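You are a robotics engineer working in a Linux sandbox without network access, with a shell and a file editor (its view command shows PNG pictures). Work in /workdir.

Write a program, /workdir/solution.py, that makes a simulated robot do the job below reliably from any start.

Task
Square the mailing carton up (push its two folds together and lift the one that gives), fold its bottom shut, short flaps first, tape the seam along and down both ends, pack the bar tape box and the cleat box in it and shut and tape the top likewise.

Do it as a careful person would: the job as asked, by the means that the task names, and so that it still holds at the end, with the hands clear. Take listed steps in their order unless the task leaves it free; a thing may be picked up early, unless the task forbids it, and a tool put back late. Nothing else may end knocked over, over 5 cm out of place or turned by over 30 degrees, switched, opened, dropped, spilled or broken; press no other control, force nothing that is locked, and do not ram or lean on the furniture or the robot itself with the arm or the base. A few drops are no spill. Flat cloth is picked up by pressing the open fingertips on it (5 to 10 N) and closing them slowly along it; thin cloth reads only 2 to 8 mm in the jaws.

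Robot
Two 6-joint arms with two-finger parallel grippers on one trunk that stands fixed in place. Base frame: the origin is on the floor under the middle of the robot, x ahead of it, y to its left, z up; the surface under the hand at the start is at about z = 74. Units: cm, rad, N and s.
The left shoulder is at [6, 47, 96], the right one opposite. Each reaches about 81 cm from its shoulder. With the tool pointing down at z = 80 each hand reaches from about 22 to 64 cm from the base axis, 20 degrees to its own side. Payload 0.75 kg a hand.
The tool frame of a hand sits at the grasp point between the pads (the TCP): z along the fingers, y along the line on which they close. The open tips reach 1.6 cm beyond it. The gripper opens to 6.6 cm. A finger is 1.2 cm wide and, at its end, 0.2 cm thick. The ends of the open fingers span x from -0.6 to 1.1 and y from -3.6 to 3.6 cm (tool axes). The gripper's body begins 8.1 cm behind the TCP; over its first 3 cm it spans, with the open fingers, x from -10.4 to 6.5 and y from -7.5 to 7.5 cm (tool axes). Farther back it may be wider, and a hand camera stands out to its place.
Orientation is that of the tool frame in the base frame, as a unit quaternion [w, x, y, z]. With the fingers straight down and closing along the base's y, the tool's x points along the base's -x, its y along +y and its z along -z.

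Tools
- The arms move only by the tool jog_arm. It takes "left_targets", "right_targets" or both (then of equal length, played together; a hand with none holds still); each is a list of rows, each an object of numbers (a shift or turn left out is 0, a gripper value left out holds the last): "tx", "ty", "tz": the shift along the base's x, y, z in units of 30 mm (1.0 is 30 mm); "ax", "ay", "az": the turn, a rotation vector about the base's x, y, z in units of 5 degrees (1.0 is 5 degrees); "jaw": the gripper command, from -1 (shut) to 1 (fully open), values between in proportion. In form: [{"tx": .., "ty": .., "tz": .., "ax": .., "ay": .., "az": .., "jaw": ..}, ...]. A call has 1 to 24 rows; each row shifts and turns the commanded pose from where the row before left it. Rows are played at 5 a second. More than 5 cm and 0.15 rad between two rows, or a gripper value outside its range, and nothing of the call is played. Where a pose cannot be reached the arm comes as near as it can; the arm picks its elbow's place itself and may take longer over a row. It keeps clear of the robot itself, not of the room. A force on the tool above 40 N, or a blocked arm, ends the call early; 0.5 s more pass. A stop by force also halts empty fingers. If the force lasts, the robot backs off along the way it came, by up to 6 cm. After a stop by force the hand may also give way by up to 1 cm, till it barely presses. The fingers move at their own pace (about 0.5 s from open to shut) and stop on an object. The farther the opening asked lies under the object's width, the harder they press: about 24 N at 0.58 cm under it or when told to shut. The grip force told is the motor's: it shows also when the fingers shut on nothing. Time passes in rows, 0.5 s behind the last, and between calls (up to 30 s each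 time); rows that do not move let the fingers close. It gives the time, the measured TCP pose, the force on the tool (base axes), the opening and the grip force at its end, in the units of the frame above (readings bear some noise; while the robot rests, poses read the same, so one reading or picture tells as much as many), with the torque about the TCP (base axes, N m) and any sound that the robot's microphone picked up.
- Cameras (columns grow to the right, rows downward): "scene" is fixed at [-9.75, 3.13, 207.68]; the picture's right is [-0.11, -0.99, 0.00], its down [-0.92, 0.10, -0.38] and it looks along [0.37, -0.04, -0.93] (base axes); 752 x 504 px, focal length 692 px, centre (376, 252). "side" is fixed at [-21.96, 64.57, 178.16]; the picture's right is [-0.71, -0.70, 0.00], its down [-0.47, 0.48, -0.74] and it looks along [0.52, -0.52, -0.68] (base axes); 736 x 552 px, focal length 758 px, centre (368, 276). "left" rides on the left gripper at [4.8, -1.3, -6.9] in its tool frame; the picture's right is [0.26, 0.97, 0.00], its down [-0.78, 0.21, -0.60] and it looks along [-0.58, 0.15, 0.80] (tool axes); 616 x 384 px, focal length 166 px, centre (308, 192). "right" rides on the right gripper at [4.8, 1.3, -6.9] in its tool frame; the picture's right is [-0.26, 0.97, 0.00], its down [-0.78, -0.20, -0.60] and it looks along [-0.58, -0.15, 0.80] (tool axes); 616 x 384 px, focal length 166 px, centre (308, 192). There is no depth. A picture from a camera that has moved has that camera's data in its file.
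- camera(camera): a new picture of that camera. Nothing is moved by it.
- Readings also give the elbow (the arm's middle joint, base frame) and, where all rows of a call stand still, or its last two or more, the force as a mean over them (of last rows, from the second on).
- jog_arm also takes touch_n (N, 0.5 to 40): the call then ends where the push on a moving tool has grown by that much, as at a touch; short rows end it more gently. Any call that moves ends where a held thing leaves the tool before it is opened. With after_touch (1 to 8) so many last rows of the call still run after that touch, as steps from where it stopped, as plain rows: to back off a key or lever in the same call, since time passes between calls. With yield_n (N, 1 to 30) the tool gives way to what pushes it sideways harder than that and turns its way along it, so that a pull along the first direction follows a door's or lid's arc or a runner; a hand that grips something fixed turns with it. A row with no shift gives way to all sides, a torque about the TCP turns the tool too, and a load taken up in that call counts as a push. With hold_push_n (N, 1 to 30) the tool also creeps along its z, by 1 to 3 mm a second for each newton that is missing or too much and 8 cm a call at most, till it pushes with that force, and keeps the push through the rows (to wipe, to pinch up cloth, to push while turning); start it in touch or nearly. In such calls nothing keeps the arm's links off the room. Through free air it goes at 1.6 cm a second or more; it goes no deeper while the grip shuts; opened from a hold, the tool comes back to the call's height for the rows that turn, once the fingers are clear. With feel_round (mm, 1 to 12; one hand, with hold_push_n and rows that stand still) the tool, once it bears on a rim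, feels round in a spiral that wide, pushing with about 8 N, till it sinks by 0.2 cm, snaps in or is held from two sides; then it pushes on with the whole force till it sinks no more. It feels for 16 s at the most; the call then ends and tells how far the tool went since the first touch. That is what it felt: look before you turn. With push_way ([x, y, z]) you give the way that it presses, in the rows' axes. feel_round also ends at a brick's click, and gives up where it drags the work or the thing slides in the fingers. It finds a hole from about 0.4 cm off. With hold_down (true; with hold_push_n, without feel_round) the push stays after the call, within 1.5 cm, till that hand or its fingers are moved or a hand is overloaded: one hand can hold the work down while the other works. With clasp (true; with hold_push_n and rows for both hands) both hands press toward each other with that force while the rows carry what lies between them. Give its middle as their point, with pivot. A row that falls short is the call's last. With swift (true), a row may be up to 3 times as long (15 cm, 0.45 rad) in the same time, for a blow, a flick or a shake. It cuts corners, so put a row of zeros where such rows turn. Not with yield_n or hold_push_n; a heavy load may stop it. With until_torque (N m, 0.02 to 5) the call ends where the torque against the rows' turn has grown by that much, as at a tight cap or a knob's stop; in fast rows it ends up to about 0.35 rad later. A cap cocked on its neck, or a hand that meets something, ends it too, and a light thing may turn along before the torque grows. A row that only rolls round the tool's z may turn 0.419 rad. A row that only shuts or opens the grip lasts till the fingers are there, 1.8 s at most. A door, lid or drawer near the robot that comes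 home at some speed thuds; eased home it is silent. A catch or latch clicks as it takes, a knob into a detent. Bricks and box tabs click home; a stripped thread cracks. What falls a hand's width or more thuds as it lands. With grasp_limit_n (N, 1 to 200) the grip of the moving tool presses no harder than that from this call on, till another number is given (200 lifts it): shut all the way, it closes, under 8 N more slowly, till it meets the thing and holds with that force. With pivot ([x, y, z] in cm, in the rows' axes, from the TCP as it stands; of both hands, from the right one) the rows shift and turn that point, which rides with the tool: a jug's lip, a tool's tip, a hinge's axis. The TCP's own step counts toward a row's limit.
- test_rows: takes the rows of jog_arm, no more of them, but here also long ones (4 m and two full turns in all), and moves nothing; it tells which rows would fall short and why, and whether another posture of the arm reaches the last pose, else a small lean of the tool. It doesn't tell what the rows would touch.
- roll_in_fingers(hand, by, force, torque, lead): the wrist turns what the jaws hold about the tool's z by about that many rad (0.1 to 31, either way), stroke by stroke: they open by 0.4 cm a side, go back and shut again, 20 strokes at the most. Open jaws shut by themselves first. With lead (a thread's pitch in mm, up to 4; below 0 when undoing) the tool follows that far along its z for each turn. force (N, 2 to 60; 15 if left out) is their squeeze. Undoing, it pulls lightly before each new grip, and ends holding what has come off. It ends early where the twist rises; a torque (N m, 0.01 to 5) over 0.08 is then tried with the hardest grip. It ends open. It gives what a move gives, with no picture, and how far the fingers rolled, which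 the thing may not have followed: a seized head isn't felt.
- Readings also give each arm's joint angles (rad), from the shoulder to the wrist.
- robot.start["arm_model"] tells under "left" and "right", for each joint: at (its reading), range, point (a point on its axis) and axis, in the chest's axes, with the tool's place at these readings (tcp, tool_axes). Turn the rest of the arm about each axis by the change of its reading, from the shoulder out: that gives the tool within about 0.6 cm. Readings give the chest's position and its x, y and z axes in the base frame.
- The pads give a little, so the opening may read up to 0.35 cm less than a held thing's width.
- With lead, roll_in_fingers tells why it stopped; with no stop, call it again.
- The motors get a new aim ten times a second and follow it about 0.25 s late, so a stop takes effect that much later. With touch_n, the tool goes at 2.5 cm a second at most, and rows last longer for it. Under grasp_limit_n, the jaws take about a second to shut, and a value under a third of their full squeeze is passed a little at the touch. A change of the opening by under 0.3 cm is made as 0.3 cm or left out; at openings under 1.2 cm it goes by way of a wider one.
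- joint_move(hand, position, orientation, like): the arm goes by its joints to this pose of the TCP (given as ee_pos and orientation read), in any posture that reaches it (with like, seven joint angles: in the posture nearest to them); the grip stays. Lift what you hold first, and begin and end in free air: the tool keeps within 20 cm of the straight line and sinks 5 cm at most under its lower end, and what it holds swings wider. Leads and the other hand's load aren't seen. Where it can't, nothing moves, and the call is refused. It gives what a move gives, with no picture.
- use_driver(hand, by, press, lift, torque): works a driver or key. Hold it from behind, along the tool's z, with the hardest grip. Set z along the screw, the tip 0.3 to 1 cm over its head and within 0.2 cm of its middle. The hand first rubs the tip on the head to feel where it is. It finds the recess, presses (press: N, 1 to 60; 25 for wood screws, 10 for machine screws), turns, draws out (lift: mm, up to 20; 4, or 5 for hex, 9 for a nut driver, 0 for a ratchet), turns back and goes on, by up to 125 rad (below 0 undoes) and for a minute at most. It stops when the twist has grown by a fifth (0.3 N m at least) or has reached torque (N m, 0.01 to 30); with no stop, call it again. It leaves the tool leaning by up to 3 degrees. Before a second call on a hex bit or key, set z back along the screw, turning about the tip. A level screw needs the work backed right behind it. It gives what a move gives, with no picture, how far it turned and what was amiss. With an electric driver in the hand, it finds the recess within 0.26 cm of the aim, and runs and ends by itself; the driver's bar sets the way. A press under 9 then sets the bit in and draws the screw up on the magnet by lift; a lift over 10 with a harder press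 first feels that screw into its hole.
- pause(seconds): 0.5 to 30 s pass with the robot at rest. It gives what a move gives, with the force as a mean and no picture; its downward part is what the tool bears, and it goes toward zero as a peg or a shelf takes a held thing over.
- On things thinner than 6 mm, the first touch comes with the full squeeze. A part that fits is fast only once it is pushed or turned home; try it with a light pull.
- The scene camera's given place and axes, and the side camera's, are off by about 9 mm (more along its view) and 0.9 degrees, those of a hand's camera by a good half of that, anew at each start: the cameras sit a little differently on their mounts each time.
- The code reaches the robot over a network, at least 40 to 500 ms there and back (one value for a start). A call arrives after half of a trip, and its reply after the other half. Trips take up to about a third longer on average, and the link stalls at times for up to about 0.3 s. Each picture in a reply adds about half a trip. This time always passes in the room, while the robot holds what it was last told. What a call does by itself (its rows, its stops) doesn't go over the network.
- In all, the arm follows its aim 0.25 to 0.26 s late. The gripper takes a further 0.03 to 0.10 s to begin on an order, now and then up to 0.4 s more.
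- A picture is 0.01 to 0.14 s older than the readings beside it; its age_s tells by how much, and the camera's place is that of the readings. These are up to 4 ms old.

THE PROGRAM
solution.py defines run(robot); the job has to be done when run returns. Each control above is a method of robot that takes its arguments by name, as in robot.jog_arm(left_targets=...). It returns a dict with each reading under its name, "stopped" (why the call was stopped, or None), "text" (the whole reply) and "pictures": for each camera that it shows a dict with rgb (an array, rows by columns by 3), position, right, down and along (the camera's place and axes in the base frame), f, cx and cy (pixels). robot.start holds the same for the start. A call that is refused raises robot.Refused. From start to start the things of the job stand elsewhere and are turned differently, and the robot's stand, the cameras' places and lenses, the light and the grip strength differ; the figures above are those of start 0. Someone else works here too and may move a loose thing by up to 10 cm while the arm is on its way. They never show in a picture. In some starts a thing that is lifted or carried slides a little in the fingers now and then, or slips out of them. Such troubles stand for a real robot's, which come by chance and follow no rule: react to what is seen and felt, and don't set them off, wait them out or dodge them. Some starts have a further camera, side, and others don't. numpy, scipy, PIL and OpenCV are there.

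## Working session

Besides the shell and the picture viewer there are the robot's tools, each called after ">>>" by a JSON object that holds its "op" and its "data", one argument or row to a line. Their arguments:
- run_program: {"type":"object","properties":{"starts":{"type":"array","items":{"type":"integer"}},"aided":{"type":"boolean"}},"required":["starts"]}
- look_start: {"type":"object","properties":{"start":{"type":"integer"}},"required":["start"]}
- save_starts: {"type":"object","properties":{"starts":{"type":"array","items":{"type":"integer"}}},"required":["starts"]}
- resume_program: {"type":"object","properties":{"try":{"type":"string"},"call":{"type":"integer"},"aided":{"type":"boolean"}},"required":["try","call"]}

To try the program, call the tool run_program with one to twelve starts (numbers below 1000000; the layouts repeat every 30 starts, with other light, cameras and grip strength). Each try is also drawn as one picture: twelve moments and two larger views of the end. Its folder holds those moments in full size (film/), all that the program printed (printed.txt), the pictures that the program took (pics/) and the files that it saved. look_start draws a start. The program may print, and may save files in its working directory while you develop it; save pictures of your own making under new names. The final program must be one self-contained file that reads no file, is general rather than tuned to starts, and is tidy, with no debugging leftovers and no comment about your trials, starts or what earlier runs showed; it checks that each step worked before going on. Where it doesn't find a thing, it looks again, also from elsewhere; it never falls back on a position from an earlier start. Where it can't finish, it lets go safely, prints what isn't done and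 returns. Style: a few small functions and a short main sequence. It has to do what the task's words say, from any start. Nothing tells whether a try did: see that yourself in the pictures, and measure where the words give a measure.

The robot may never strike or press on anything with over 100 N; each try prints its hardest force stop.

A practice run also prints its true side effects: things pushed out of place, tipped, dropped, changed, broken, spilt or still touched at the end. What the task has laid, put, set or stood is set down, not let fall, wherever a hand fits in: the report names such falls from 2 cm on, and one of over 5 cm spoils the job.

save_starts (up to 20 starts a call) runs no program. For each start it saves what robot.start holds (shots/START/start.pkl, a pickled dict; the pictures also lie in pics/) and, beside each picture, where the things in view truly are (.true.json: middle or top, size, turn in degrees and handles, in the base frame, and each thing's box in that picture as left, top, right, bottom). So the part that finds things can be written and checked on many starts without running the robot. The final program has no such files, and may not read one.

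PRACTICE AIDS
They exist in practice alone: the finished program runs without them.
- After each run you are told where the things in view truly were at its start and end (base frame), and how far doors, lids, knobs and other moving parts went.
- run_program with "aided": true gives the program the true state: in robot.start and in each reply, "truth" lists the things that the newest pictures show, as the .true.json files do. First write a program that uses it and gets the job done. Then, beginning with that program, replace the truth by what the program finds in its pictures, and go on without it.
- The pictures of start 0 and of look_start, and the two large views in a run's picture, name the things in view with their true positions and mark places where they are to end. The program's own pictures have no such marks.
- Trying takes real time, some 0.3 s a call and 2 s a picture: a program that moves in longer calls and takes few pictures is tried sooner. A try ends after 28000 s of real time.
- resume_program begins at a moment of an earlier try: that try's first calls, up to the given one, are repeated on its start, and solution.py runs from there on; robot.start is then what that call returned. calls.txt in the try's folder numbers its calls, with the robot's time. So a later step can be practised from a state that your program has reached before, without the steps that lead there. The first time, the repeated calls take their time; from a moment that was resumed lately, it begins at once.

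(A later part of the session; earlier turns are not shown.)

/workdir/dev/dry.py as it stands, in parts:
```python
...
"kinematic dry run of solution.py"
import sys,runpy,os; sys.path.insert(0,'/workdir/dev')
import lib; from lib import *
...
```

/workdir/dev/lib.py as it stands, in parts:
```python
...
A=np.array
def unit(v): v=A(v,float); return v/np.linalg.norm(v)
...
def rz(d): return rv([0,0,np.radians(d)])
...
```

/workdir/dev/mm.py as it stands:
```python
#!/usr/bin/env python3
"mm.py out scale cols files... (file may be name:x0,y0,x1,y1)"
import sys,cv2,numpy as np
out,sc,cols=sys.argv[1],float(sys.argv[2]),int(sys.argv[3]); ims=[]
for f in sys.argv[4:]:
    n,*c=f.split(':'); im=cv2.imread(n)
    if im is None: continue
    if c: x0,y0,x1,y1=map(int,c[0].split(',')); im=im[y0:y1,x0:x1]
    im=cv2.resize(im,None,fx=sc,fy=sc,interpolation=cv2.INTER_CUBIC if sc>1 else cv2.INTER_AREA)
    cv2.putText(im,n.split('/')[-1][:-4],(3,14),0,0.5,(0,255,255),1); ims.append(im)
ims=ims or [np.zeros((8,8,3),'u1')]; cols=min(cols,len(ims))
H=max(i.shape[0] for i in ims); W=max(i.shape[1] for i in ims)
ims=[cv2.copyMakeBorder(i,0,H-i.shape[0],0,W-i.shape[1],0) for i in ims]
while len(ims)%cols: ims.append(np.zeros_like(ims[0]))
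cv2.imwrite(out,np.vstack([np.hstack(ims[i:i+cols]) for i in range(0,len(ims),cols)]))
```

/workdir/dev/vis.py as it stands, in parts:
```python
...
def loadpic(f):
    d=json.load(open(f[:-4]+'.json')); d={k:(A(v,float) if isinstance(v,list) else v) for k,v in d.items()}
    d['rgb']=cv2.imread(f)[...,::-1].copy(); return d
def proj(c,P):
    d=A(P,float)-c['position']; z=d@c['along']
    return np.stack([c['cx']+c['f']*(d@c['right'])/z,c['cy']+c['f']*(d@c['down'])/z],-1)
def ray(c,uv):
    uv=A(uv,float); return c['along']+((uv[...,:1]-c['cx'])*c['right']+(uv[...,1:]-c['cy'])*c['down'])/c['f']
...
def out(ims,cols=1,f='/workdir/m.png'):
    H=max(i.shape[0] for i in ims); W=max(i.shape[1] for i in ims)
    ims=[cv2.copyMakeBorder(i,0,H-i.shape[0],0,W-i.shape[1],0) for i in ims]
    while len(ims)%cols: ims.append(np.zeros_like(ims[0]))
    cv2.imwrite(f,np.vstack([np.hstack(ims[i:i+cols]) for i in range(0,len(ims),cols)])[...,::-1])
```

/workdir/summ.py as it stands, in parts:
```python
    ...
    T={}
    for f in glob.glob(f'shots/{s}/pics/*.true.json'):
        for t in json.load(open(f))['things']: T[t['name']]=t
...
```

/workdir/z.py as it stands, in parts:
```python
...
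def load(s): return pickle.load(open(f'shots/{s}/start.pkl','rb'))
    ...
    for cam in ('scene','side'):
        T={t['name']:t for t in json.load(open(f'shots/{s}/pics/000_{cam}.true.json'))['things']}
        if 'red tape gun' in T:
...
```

>>> {"op": "resume_program", "data": {
  "try": "046_start0",
  "call": 266,
  "aided": true
}}

```text
start 0: the program ran to its end; ended at 588 s after 19 calls; force stops 0; side effects: mail carton back bottom is still touched; mail gun is still touched; picture: runs/049_start0/film.png
truly, at the start (base frame, cm): mailing carton middle [41.3, -16.9, 74.2], turned -82.0 degrees; bar tape box middle [52.0, 17.0, 76.5], turned -90.0 degrees; mailing carton inside top [36.9, -17.6, 81.3], turned -82.0 degrees; cleat box middle [36.8, 11.1, 75.5], turned -38.0 degrees; mailing carton back wall middle [43.4, -30.7, 75.1], turned to 178.0 degrees (shut 90.0, open 0.0); mailing carton back top flap middle [52.0, -29.5, 75.1], turned to 0.0 degrees (shut 90.0, open 0.0); mailing carton back bottom flap middle [34.9, -32.0, 75.1], turned to 0.0 degrees (shut 90.0, open 0.0); red tape gun middle [47.2, -49.8, 76.9], turned 15.0 degrees; mailing carton front top flap middle [49.9, -15.6, 74.2], turned to 0.0 degrees (shut 90.0, open 0.0); mailing carton left wall middle [40.9, -13.9, 74.8], turned to 2.0 degrees (shut 90.0, open 0.0); mailing carton left top flap middle [49.1, -12.7, 74.8], turned to 0.0 degrees (shut 90.0, open 0.0); mailing carton front bottom flap middle [32.8, -18.2, 74.2], turned to 0.0 degrees (shut 90.0, open 0.0); mailing carton left bottom flap middle [32.8, -15.1, 74.8], turned to 0.0 degrees (shut 90.0, open 0.0); derailleur leaflet middle [78.9, -38.0, 87.3], turned -90.0 degrees
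truly, at the end (base frame, cm): mailing carton middle [42.2, -27.0, 86.1], turned 1.0 degrees; bar tape box middle [47.1, 36.2, 76.5], turned 1.0 degrees; mailing carton inside top [42.1, -19.8, 90.6], turned 1.0 degrees; cleat box middle [33.3, 36.2, 75.5], turned -1.0 degrees; mailing carton back bottom flap middle [41.4, -16.2, 91.2], turned to 90.3 degrees (shut 90.0, open 0.0); mailing carton back wall middle [41.4, -12.7, 86.1], turned to 87.5 degrees (shut 90.0, open 0.0); mailing carton left bottom flap middle [35.2, -19.8, 90.8], turned to 90.2 degrees (shut 90.0, open 0.0); red tape gun middle [19.3, -29.5, 103.5], turned -17.0 degrees; mailing carton front bottom flap middle [42.2, -23.4, 91.2], turned to 90.3 degrees (shut 90.0, open 0.0); mailing carton left wall middle [31.6, -20.0, 86.1], turned to 92.5 degrees (shut 90.0, open 0.0); mailing carton right bottom flap middle [48.4, -19.9, 90.8], turned to 90.1 degrees (shut 90.0, open 0.0); mailing carton back top flap middle [41.4, -12.7, 77.5], turned to -0.0 degrees (shut 90.0, open 0.0); mailing carton right wall middle [52.0, -19.6, 86.1], turned to 92.5 degrees (shut 90.0, open 0.0); mailing carton left top flap middle [31.6, -20.0, 77.9], turned to 0.0 degrees (shut 90.0, open 0.0); carton leaflet middle [68.0, 18.4, 87.3], turned -89.0 degrees
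truly, parts that move: mailing carton back wall turns from 90 (shut) to 0 (open) degrees: 178 at the start, 87.5 to 178 on the way, 87.5 at the end; mailing carton back top flap turns from 90 (shut) to 0 (open) degrees: 0 at the start, -0.5 to 0 on the way, -0 at the end; mailing carton back bottom flap turns from 90 (shut) to 0 (open) degrees: 0 at the start, 0 to 90.4 on the way, 90.3 at the end; mailing carton front top flap turns from 90 (shut) to 0 (open) degrees: 0 at the start, 0 to 0 on the way, 0 at the end; mailing carton left wall turns from 90 (shut) to 0 (open) degrees: 2 at the start, 2 to 92.5 on the way, 92.5 at the end; mailing carton left top flap turns from 90 (shut) to 0 (open) degrees: 0 at the start, 0 to 0 on the way, 0 at the end; mailing carton front bottom flap turns from 90 (shut) to 0 (open) degrees: 0 at the start, 0 to 90.4 on the way, 90.3 at the end; mailing carton left bottom flap turns from 90 (shut) to 0 (open) degrees: 0 at the start, 0 to 90.2 on the way, 90.2 at the end
```

```bash
cd /workdir; d=$(dev/last); cat $d/log.txt; python3 dev/mm.py m.png 4 4 $d/s{0,1,2,3,4,5,6,7}.png:450,235,540,335
```

```text
 #267 roller [-4.32 -0.23 18.52] u 145 lean -0 beta 36 play -1 d [-0.19  0.05  1.56] F [4.44 4.09 3.99] w 2.2 
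[-5.16 -0.77 16.52]
0 #269 roller [-7.48 -0.33 18.49] u 129 lean -1 beta 38 play -4 d [-0.09  0.1   1.67] F [2.4  0.66 5.52] w 2.29 
   T [-0.01, -0.6, 0.14] [40.6, -20.3, 90.6]
1 #271 roller [-9.37 -0.59 18.54] u 121 lean -1 beta 38 play -4 d [-0.12  0.07  1.59] F [1.15 1.24 4.69] w 2.29 
   T [-0.04, -0.5, 0.14] [40.6, -20.3, 90.6]
2 #273 roller [-13.26  -1.35  15.09] u 126 lean -3 beta 39 play 5 d [-0.33 -0.18  0.92] F [ 0.59  1.12 -0.21] w 2.23 
   T [-0.07, 0.55, 0.08] [40.6, -20.3, 90.6]
3 #275 roller [-11.19  -3.16  14.55] u 133 lean -8 beta 45 play 11 d [-0.95 -0.05  0.75] F [-8.12  5.57 -3.15] w 2.49 
   T [0.15, 1.3, -0.35] [41.5, -20.1, 90.6]
4 #277 roller [-10.41  -3.85  10.49] u 132 lean -9 beta 46 play 11 d [-0.93 -0.05  0.9 ] F [-6.63 -0.41  1.38] w 2.52 
   T [-0.06, 1.07, -0.38] [42.1, -19.8, 90.6]
call 277
5 #279 roller [-13.32  -3.05  11.08] u 149 lean -7 beta 43 play 8 d [-0.52 -0.27  0.66] F [-1.63  0.94 -8.95] w 2.32 
   T [0.1, 0.2, -0.08] [42.1, -19.8, 90.6]
6 #281 roller [-15.58  -2.36  11.96] u 163 lean -6 beta 41 play 8 d [-0.54 -0.11  0.47] F [-3.68 -4.98 -8.96] w 2.29 
   T [0.2, 0.14, -0.07] [42.1, -19.8, 90.6]
7 #284 roller [-20.87 -11.95  14.54] u 162 lean -5 beta 42 play 8 d [-0.45 -0.05  1.22] F [-1.9  3.4 -0.3] w 2.29 
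   T [0.25, 0.12, -0.07] [42.1, -19.8, 90.6]
```

View /workdir/m.png

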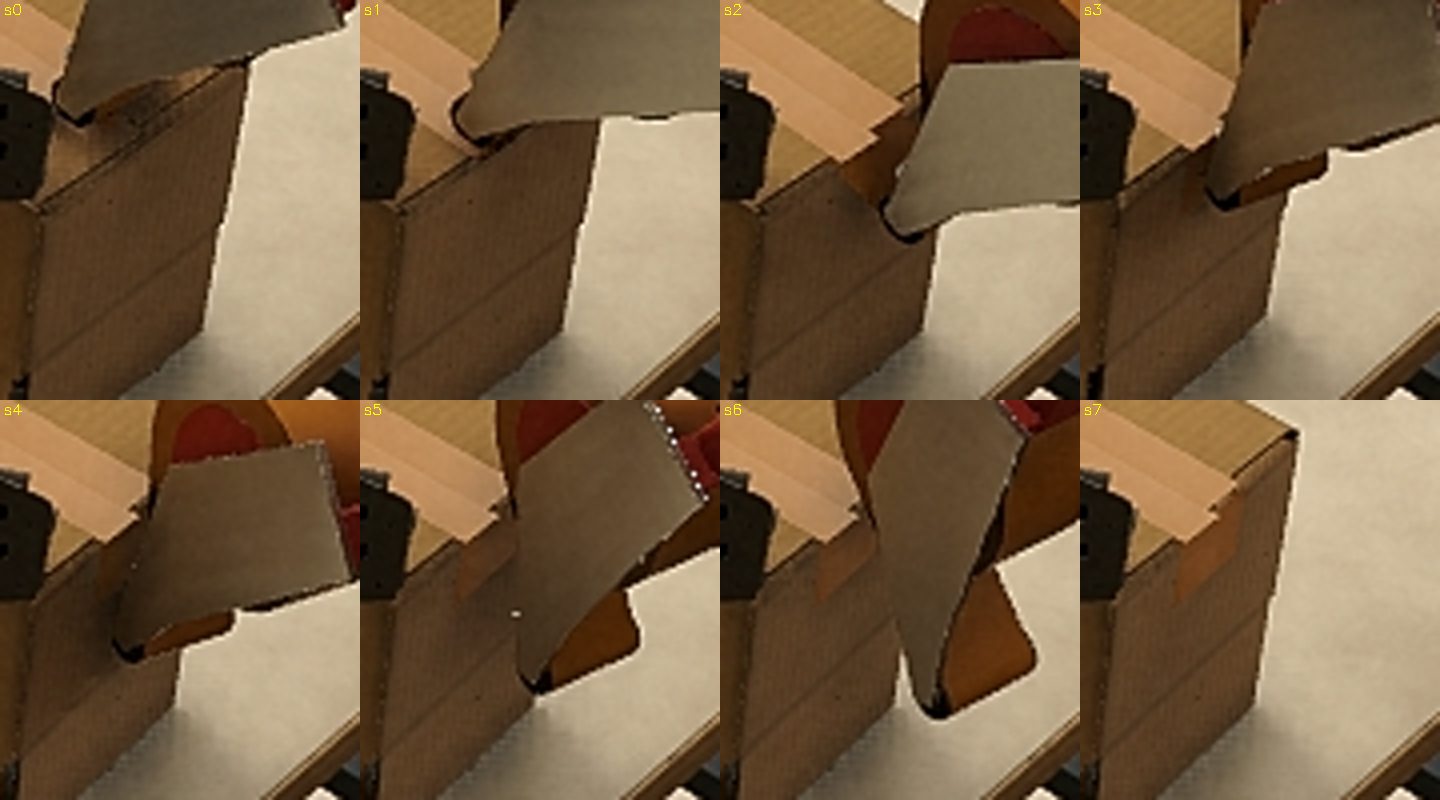

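```bash
cd /workdir
python3 - <<'E'
import sys; sys.path.insert(0,'/workdir/dev')
from vis import *
import glob
best=[]
for f in glob.glob('/workdir/shots/*/pics/*.true.json')+glob.glob('/workdir/pics/*.true.json'):
    d=json.load(open(f))
    for t in (d if isinstance(d,list) else d.get('things',d)):
        if t['name']=='carton leaflet' and 'box' in t:
            x0,y0,x1,y1=t['box']; best.append(((x1-x0)*(y1-y0),f,t['box']))
best.sort(reverse=True); ims=[]
for a,f,bx in best[:4]:
    im=cv2.imread(f.replace('.true.json','.png'))[max(0,bx[1]):bx[3],max(0,bx[0]):bx[2],::-1]; s=750/im.shape[1]; ims.append(cv2.resize(im,None,fx=s,fy=s,interpolation=cv2.INTER_CUBIC)[:560])
out(ims,2)
E
```

```text
(no output)
```

View /workdir/m.png

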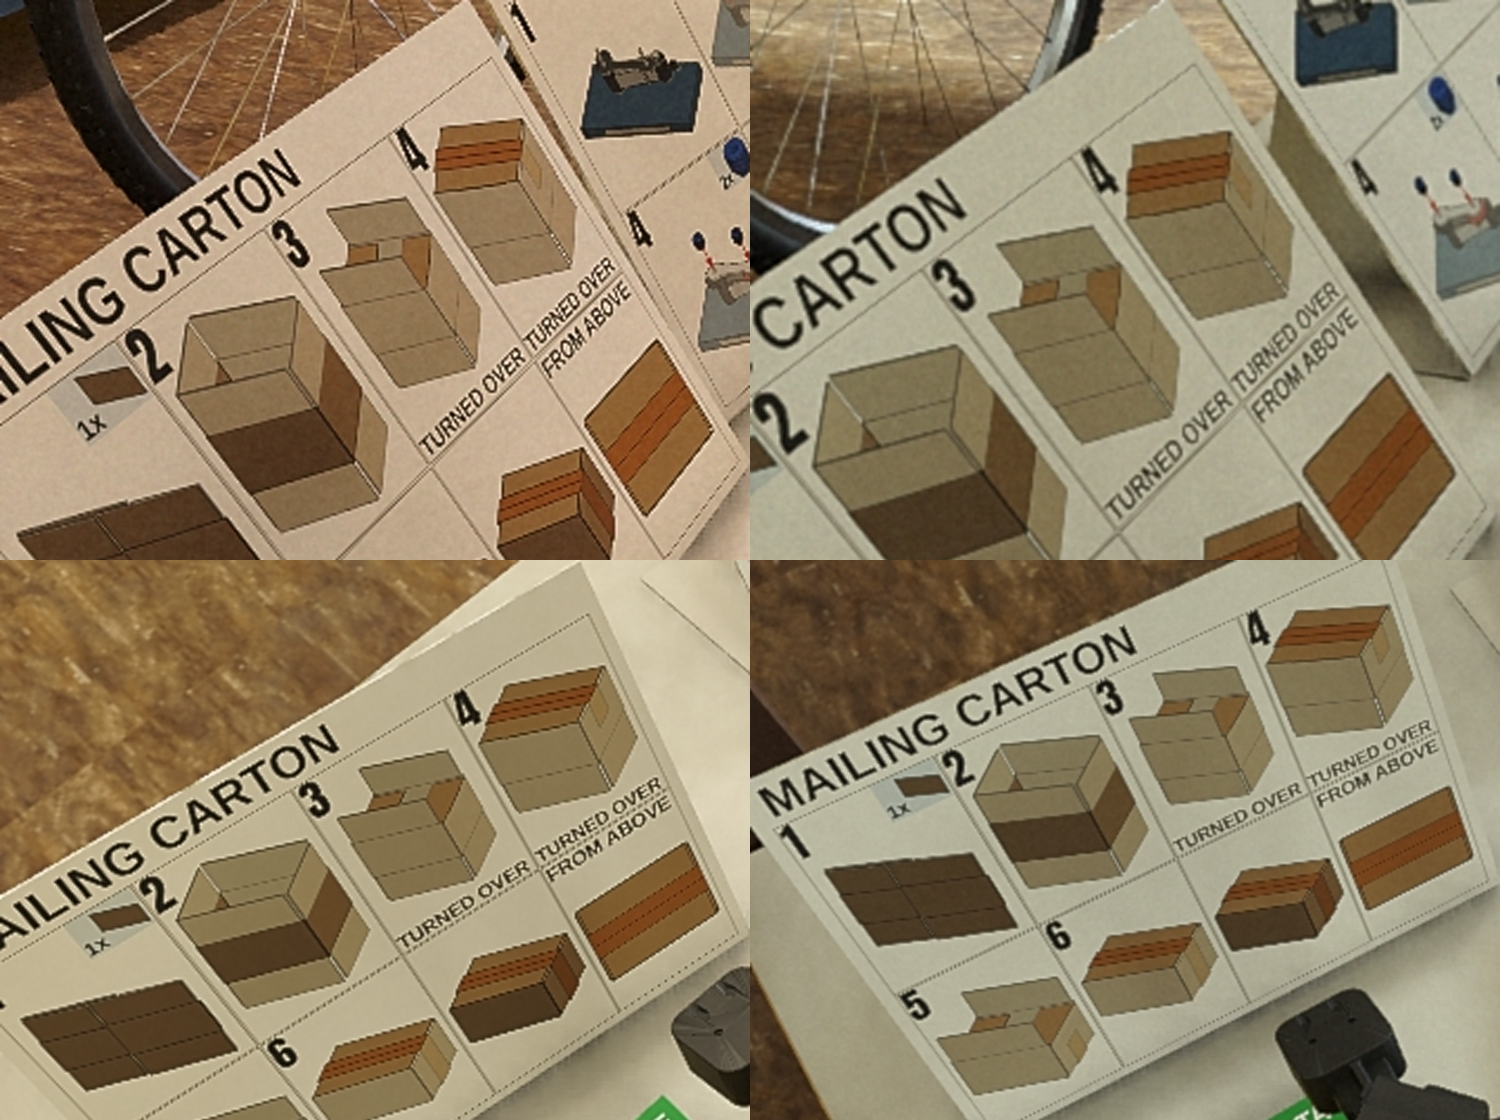

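```bash
cd /workdir
cat > /tmp/lay.py <<'E'
import sys; sys.path.insert(0,'/workdir/dev')
from vis import *
import glob,itertools
def things(f):
    d=json.load(open(f)); return {t['name']:t for t in (d if isinstance(d,list) else d.get('things',d))}
def corners(t): return A(t['centre'])+(A(list(itertools.product((-.5,.5),repeat=3)))*t['size'])@rz(t['yaw']).T
for s in range(30):
    T={}; err={}
    for f in sorted(glob.glob(f'shots/{s}/pics/*.true.json')):
        th=things(f); T.update(th); c=loadpic(f.replace('.true.json','.png')); cam=f.split('_')[-1][:-10]
        for n in('bar tape box','cleat box'):
            t=th.get(n)
            if t and 'box' in t:
                P=corners(t)
                if ((P-c['position'])@c['along']).min()<3: continue
                uv=proj(c,P); bb=np.r_[uv.min(0),uv.max(0)]; e=A(t['box'])-bb; H,W=c['rgb'].shape[:2]
                if bb.min()>3 and bb[2]<W-3 and bb[3]<H-3 and abs(e[0]-e[2])<6 and abs(e[1]-e[3])<6:
                    m=(bb[:2]+bb[2:])/2; a,b_=unit(ray(c,m)),unit(ray(c,m+(e[:2]+e[2:])/2)); err[cam]=np.degrees(np.arccos(min(1,a@b_)))
    c=T['mailing carton']; m=A(c['centre'])+rz(c['yaw'])@[7,0,0]; g=T.get('red tape gun'); sc=loadpic(f'shots/{s}/pics/000_scene.png')
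    lf=[(corners(t)[:,0].min(),t['centre'][1]) for n,t in T.items() if 'leaflet' in n]
    f=lambda t:'%2.0f,%3.0f/%4.0f'%(*t['centre'][:2],t['yaw']) if t else '?'
    print('%2d mid %2.0f,%3.0f/%4.0f bar'%(s,m[0],m[1],c['yaw']),f(T.get('bar tape box')),'cl',f(T.get('cleat box')),'gun',f(g),'leaf',' '.join('%.0f(%.0f)'%l for l in lf),'cam %.0f,%.0f,%.0f'%tuple(sc['position']),' '.join('%s%.1f'%(k[:2],v) for k,v in err.items()))
E
python3 /tmp/lay.py
```

```text
 0 mid 42,-24/ -82 bar 52, 17/ -90 cl 37, 11/ -38 gun 47,-50/  15 leaf 69(-38) cam -10,3,208 le3.0
 1 mid 49,-21/ -55 bar 57,  7/ -90 cl 42,  5/ -46 gun 54,-53/  15 leaf  cam 49,-3,191 sc0.6 si0.5
 2 mid 44,-26/-132 bar 52, 12/ -90 cl 43, 13/ -97 gun 47,-58/  26 leaf  cam 42,26,194 ri4.9 sc0.6 si0.2Traceback (most recent call last):
  File "/tmp/lay.py", line 19, in <module>
    c=T['mailing carton']; m=A(c['centre'])+rz(c['yaw'])@[7,0,0]; g=T.get('red tape gun'); sc=loadpic(f'shots/{s}/pics/000_scene.png')
      ~^^^^^^^^^^^^^^^^^^
KeyError: 'mailing carton'
```

```bash
cd /workdir; ls; ls dev; ls runs | tail -5
```

```text
dev
m.png
m2.png
mont.py
pics
runs
shots
solution.py
start0
summ.py
z.py
__pycache__
dry.py
fric.py
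last
lib.py
mm.py
st1.py
top.py
vis.py
045_start0
046_start0
047_start0
048_start0
049_start0
```

```bash
cd /workdir; cat dev/lib.py
```

```text
import numpy as np, pickle, os
from scipy.spatial.transform import Rotation as Rot
np.set_printoptions(precision=2,suppress=True,linewidth=200)
A=np.array
def unit(v): v=A(v,float); return v/np.linalg.norm(v)
def rv(v): return Rot.from_rotvec(v).as_matrix()
def rx(d): return rv([np.radians(d),0,0])
def ry(d): return rv([0,np.radians(d),0])
def rz(d): return rv([0,0,np.radians(d)])
def logr(R): return Rot.from_matrix(R).as_rotvec()
def quat2R(q): return Rot.from_quat([q[1],q[2],q[3],q[0]]).as_matrix()
def R2quat(R): q=Rot.from_matrix(R).as_quat(); return [float(q[3]),*map(float,q[:3])]
DOWN=np.diag([-1.,1,-1])
def frame(z,y):
    z=unit(z); y=unit(A(y,float)-z*np.dot(y,z)); return np.column_stack([np.cross(y,z),y,z])
def aim(az,tilt,roll=0):
    "fingers lean from straight down by tilt towards azimuth az; roll about own z"
    return rz(az)@ry(-tilt)@DOWN@rz(roll)
JI=[0,1,3,4,5,6]
class Kin:
    def __init__(s,m,chest=(0,0,96)):
        s.at=A(m['at'])[JI]; s.rng=A(m['range'])[JI]; s.pt=A(m['point'])[JI]+chest; s.ax=A(m['axis'])[JI]
        s.ax/=np.linalg.norm(s.ax,axis=1)[:,None]
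        s.tcp=A(m['tcp'])+chest; s.R0=Rot.from_matrix(A(m['tool_axes']).T).as_matrix()
    def fk(s,q,full=False):
        R=np.eye(3); t=np.zeros(3); P=[];X=[]
        Rs=Rot.from_rotvec(s.ax*(A(q)-s.at)[:,None]).as_matrix()
        for i in range(6):
            P.append(R@s.pt[i]+t); X.append(R@s.ax[i])
            t=t+R@(s.pt[i]-Rs[i]@s.pt[i]); R=R@Rs[i]
        p=R@s.tcp+t
        return (p,R@s.R0,A(P),A(X)) if full else (p,R@s.R0)
    def jac(s,q):
        p,R,P,X=s.fk(q,True); return np.vstack([np.cross(X,p-P).T,X.T])
    def ik(s,p,R,q0,n=60):
        q=A(q0,float)
        for _ in range(n):
            p1,R1,P,X=s.fk(q,True)
            e=np.r_[p-p1,20*logr(R@R1.T)]
            if np.linalg.norm(e)<0.02: break
            J=np.vstack([np.cross(X,p1-P).T,20*X.T])
            d=np.linalg.solve(J.T@J+1.0*np.eye(6),J.T@e)
            q=np.clip(q+d*min(1,0.3/np.abs(d).max()),s.rng[:,0],s.rng[:,1])
        return q,np.linalg.norm(e)
_m=pickle.load(open('/workdir/shots/0/start.pkl','rb'))['arm_model']; KIN={h:Kin(_m[h]) for h in('left','right')}
def _best(s,p,R,q0):
    sol=[]
    for w in [q0[3:]]+[(a,b,c) for a,b in((0,1.2),(0,-0.6)) for c in(-2,0,2)]:
        q,e=s.ik(p,R,np.r_[q0[:3],w])
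        if e<0.1:
            sol.append((np.abs(q-q0)@[0,0,0,1.5,1,.5]+3*(q[4]*q0[4]<0)+abs(q[3]),tuple(q)))
            if np.abs(q-q0).max()<0.7: return q
    return A(min(sol)[1]) if sol else None
Kin.best=_best
PLAY=A([4.5,9.5,6.5,3,1.5,1.5])*1e-3
class Bot:
    def __init__(s,robot):
        s.rb=robot; s.r=robot.start; s.log=[]
        s.cmd={h:s.pose(h) for h in('left','right')}
        s.sent=dict(s.cmd); s.slip={h:np.zeros(6) for h in s.cmd}; s.off=dict(s.slip)
        s.truth={}; s.note(s.r); s.n=0
    def note(s,r):
        for t in r.get('truth') or []: s.truth[t['name']]=t
    def pose(s,h): return A(s.r[h+'_ee_pos'],float),quat2R(s.r[h+'_orientation'])
    def q(s,h): return A(s.r[h+'_joint angles'])[JI]
    def took(s,r):
        s.note(r); s.n+=1
        if 'time_s' in r: s.r=r
        s.log.append({k:v for k,v in r.items() if k not in('pictures',)}|{'cmd':dict(s.cmd),'sent':dict(s.sent),'slip':dict(s.slip),'off':dict(s.off)})
        return r
    def pic(s,c):
        return s.took(s.rb.camera(camera=c))['pictures'][c]
    def pause(s,t=0.5): return s.took(s.rb.pause(seconds=t))
    def show(s,h,tag=''):
        p,R=s.pose(h); c,C=s.cmd[h]; r=s.r
        print(f"{tag} #{s.n} t{r['time_s']} {h[0]} p{p} d{p-c} dr{np.degrees(logr(R@C.T))} F{A(r.get(h+'_mean force',r[h+'_force']))} T{A(r[h+'_wrist_torque'])} w{r[h+'_grip_width']} g{r[h+'_finger_force']}",r['stopped'] or '', r.get('sound',''))
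    def wanted(s,h,p,R,q,slip):
        t=KIN[h].jac(q)@(PLAY*slip)+s.off[h]; return p+t[:3],rv(t[3:])@R
    def anchor(s,h):
        "aim := measured pose, command unchanged"
        p,R=s.cmd[h]=s.pose(h); P,Q=s.sent[h]
        s.off[h]=np.r_[P-p,logr(Q@R.T)]-KIN[h].jac(s.q(h))@(PLAY*s.slip[h])
    def go(s,left=None,right=None,step=3.0,turn=0.11,rest=0,free=False,merge=False,**kw):
        "left/right: (p,R[,jaw]) or list of these; equal list lengths"
        W={h:(w if isinstance(w,list) else [w]) for h,w in(('left',left),('right',right)) if w is not None}
        n=max(map(len,W.values())); plan={h:[] for h in W}
        cur={h:s.cmd[h] for h in W}
        for i in range(n):
            seg={}
            for h,w in W.items():
                t=w[min(i,len(w)-1)]; p0,R0=cur[h]
                p=p0 if t[0] is None else A(t[0],float); R=R0 if t[1] is None else t[1]
                seg[h]=(p-p0,logr(R@R0.T),t[2] if len(t)>2 else None)
            k=max(1,*[int(np.ceil(max(np.linalg.norm(d)/step,np.linalg.norm(w)/turn)-1e-6)) for d,w,_ in seg.values()])
            for h,(d,w,j) in seg.items():
                for _ in range(k):
                    cur[h]=(cur[h][0]+d/k,rv(w/k)@cur[h][1]); plan[h].append((*cur[h],j))
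        rows={h:[] for h in W}; states={h:[] for h in W}
        for h in W:
            q,_=KIN[h].ik(*s.cmd[h],s.q(h)); slip=s.slip[h]; sent=s.sent[h]
            for p,R,j in plan[h]:
                q1,e=KIN[h].ik(p,R,q,30)
                if e>0.6: print('UNREACH',h,p,q1,e); raise Stop()
                slip=np.clip(slip+(q1-q)/0.002,-1,1); q=q1; P,Q=s.wanted(h,p,R,q,slip)
                row=dict(zip(('tx','ty','tz','ax','ay','az'),map(float,np.r_[(P-sent[0])/3,np.degrees(logr(Q@sent[1].T))/5]))); sent=(P,Q)
                if j is not None: row['jaw']=float(j)
                rows[h].append(row); states[h].append(((p,R),slip,sent))
            rows[h]+=[{'tx':0.0}]*rest; states[h]+=states[h][-1:]*rest
        N=len(next(iter(rows.values())))
        for a in range(0,N,24):
            r=s.rb.jog_arm(**{h+'_targets':rows[h][a:a+24] for h in W},**kw)
            for h in W: s.cmd[h],s.slip[h],s.sent[h]=states[h][min(a+24,N)-1]
            s.r=r
            if r['stopped']:
                for h in s.cmd: s.cmd[h]=s.sent[h]=s.pose(h); s.slip[h]=np.zeros(6); s.off[h]=np.zeros(6)
            elif free and a+24>=N:
                for h in W: s.anchor(h)
            s.took(r)
            for k in r:
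                if 'out of reach' in k: print('SHORT',k[:5],r[k][:110])
            if r['stopped']:
                print('STOP',r['stopped'][:200])
                if not {'touch_n','until_torque'}&set(kw): raise Stop()
                break
        return r
    def fly(s,left=None,right=None,**kw):
        "free move; the wrist takes the way round that its joints allow"
        W={}
        for h,w in(('left',left),('right',right)):
            if w is None: continue
            p0,R0=s.cmd[h]; q0=s.q(h); W[h]=[]
            for t in (w if isinstance(w,list) else [w]):
                p=p0 if t[0] is None else A(t[0],float); R=R0 if t[1] is None else t[1]
                q=KIN[h].best(p,R,q0)
                if q is None: print('NO POSTURE',h,p); raise Stop()
                W[h]+=[(p0+(p-p0)*u,KIN[h].fk(q0+(q-q0)*u)[1] if np.abs(q-q0).max()>0.7 and u<1 else rv(logr(R@R0.T)*u)@R0,*t[2:]) for u in(.25,.5,.75,1)]
                p0,R0,q0=p,R,q
        return s.go(free=True,merge=True,**W,**kw)
    def jaw(s,h,v,**kw): return s.go(**{h:(None,None,v)},**kw)
    def by(s,h,d,**kw): return s.go(**{h:(s.cmd[h][0]+d,None)},**kw)
    def save(s): pickle.dump(s.log,open('log.pkl','wb'))
    def T(s,n):
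        for k,t in s.truth.items():
            if k==n or k=='mailing carton '+n: return t
def wid(w): return w/3.3-1
def snap(b,c,name):
    import cv2,json
    p=b.pic(c); cv2.imwrite(f'{name}.png',p['rgb'][...,::-1])
    json.dump({k:(v.tolist() if hasattr(v,'tolist') else v) for k,v in p.items() if k!='rgb'},open(f'{name}.json','w')); return p
def gun_show(b,tag=''):
    g=b.T('red tape gun'); p,R=b.pose('right'); c=A(g['centre']); h=A(g['handles'][0])
    print('   gun',tag,c,g['yaw'],g['tilt'],g['foot_top_z'],'in tool: c',R.T@(c-p),'h',R.T@(h-p),'dir',R.T@(c-h))
def gun_show(b,tag=''):
    g=b.T('red tape gun'); p,R=b.pose('right'); c=A(g['centre']); h=A(g['handles'][0]); d=R.T@(c-h)
    print('   gun',tag,c,g['yaw'],g['tilt'],g['foot_top_z'],'h_tool',R.T@(h-p),'beta %.0f side %.0f'%(np.degrees(np.arctan2(-d[0],d[2])),np.degrees(np.arcsin(d[1]/np.linalg.norm(d)))-10.5))
def resumed(robot,tr,call):
    "Bot that goes on from call number `call` of the try tr"
    import glob
    L=pickle.load(open(glob.glob(f'/workdir/runs/{tr}*/log.pkl')[0],'rb'))[:call]
    b=Bot.__new__(Bot); b.rb=robot; b.log=L; b.n=call; b.truth={}
    for r in L:
        b.note(r)
        if 'time_s' in r: b.r=r
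    z={h:np.zeros(6) for h in KIN}; r=L[-1]
    b.cmd=dict(r['cmd']); b.sent=dict(r.get('sent',b.cmd)); b.slip=dict(r.get('slip',z)); b.off=dict(r.get('off',z)); return b
def carton_show(b,tag=''):
    c=b.T('mailing carton'); s=''
    for e in('bottom','top'):
        s+=' '+e+':'+','.join('%s%.0f'%(w[0],b.T(f'{w} {e} flap')['now']) if b.T(f'{w} {e} flap') else '?' for w in('left','right','front','back'))
    print('   box',tag,c['centre'],c['yaw'],c['tilt'],'wall',[(b.T(w+' wall') or {}).get('now') for w in('left','right')],s,'in',b.T('inside')['top'])
def quiet():
    import sys; sys.stdout=open('log.txt','w',buffering=1)
class Stop(Exception): pass
def wrap(a,p=360): return (a+p/2)%p-p/2
def main(fn):
    def run(robot):
        quiet(); B=[]
        try: fn(robot,B)
        except Stop as e: print('STOPPED',e)
        finally: B[0].save()
    return run
def tipat(P,R,x=-0.6,y=0): return (A(P,float)-R@[x,y,1.6],R)
def ramp(az,tilt,flip=False):
    "fingers lean towards az, jaws in the tilt plane; returns R and y of the lower finger's pad"
    R=aim(az,tilt,-90 if flip else 90); return R,(-3.3 if R[2,1]>0 else 3.3)
def trows(b,h,poses):
    p0,R0=b.sent[h]; rows=[]
    for p,R in poses:
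        p=A(p,float); rows.append(dict(zip(('tx','ty','tz','ax','ay','az'),map(float,np.r_[(p-p0)/3,np.degrees(logr(R@R0.T))/5])))); p0,R0=p,R
    return b.rb.test_rows(**{h+'_targets':rows})['text']
```

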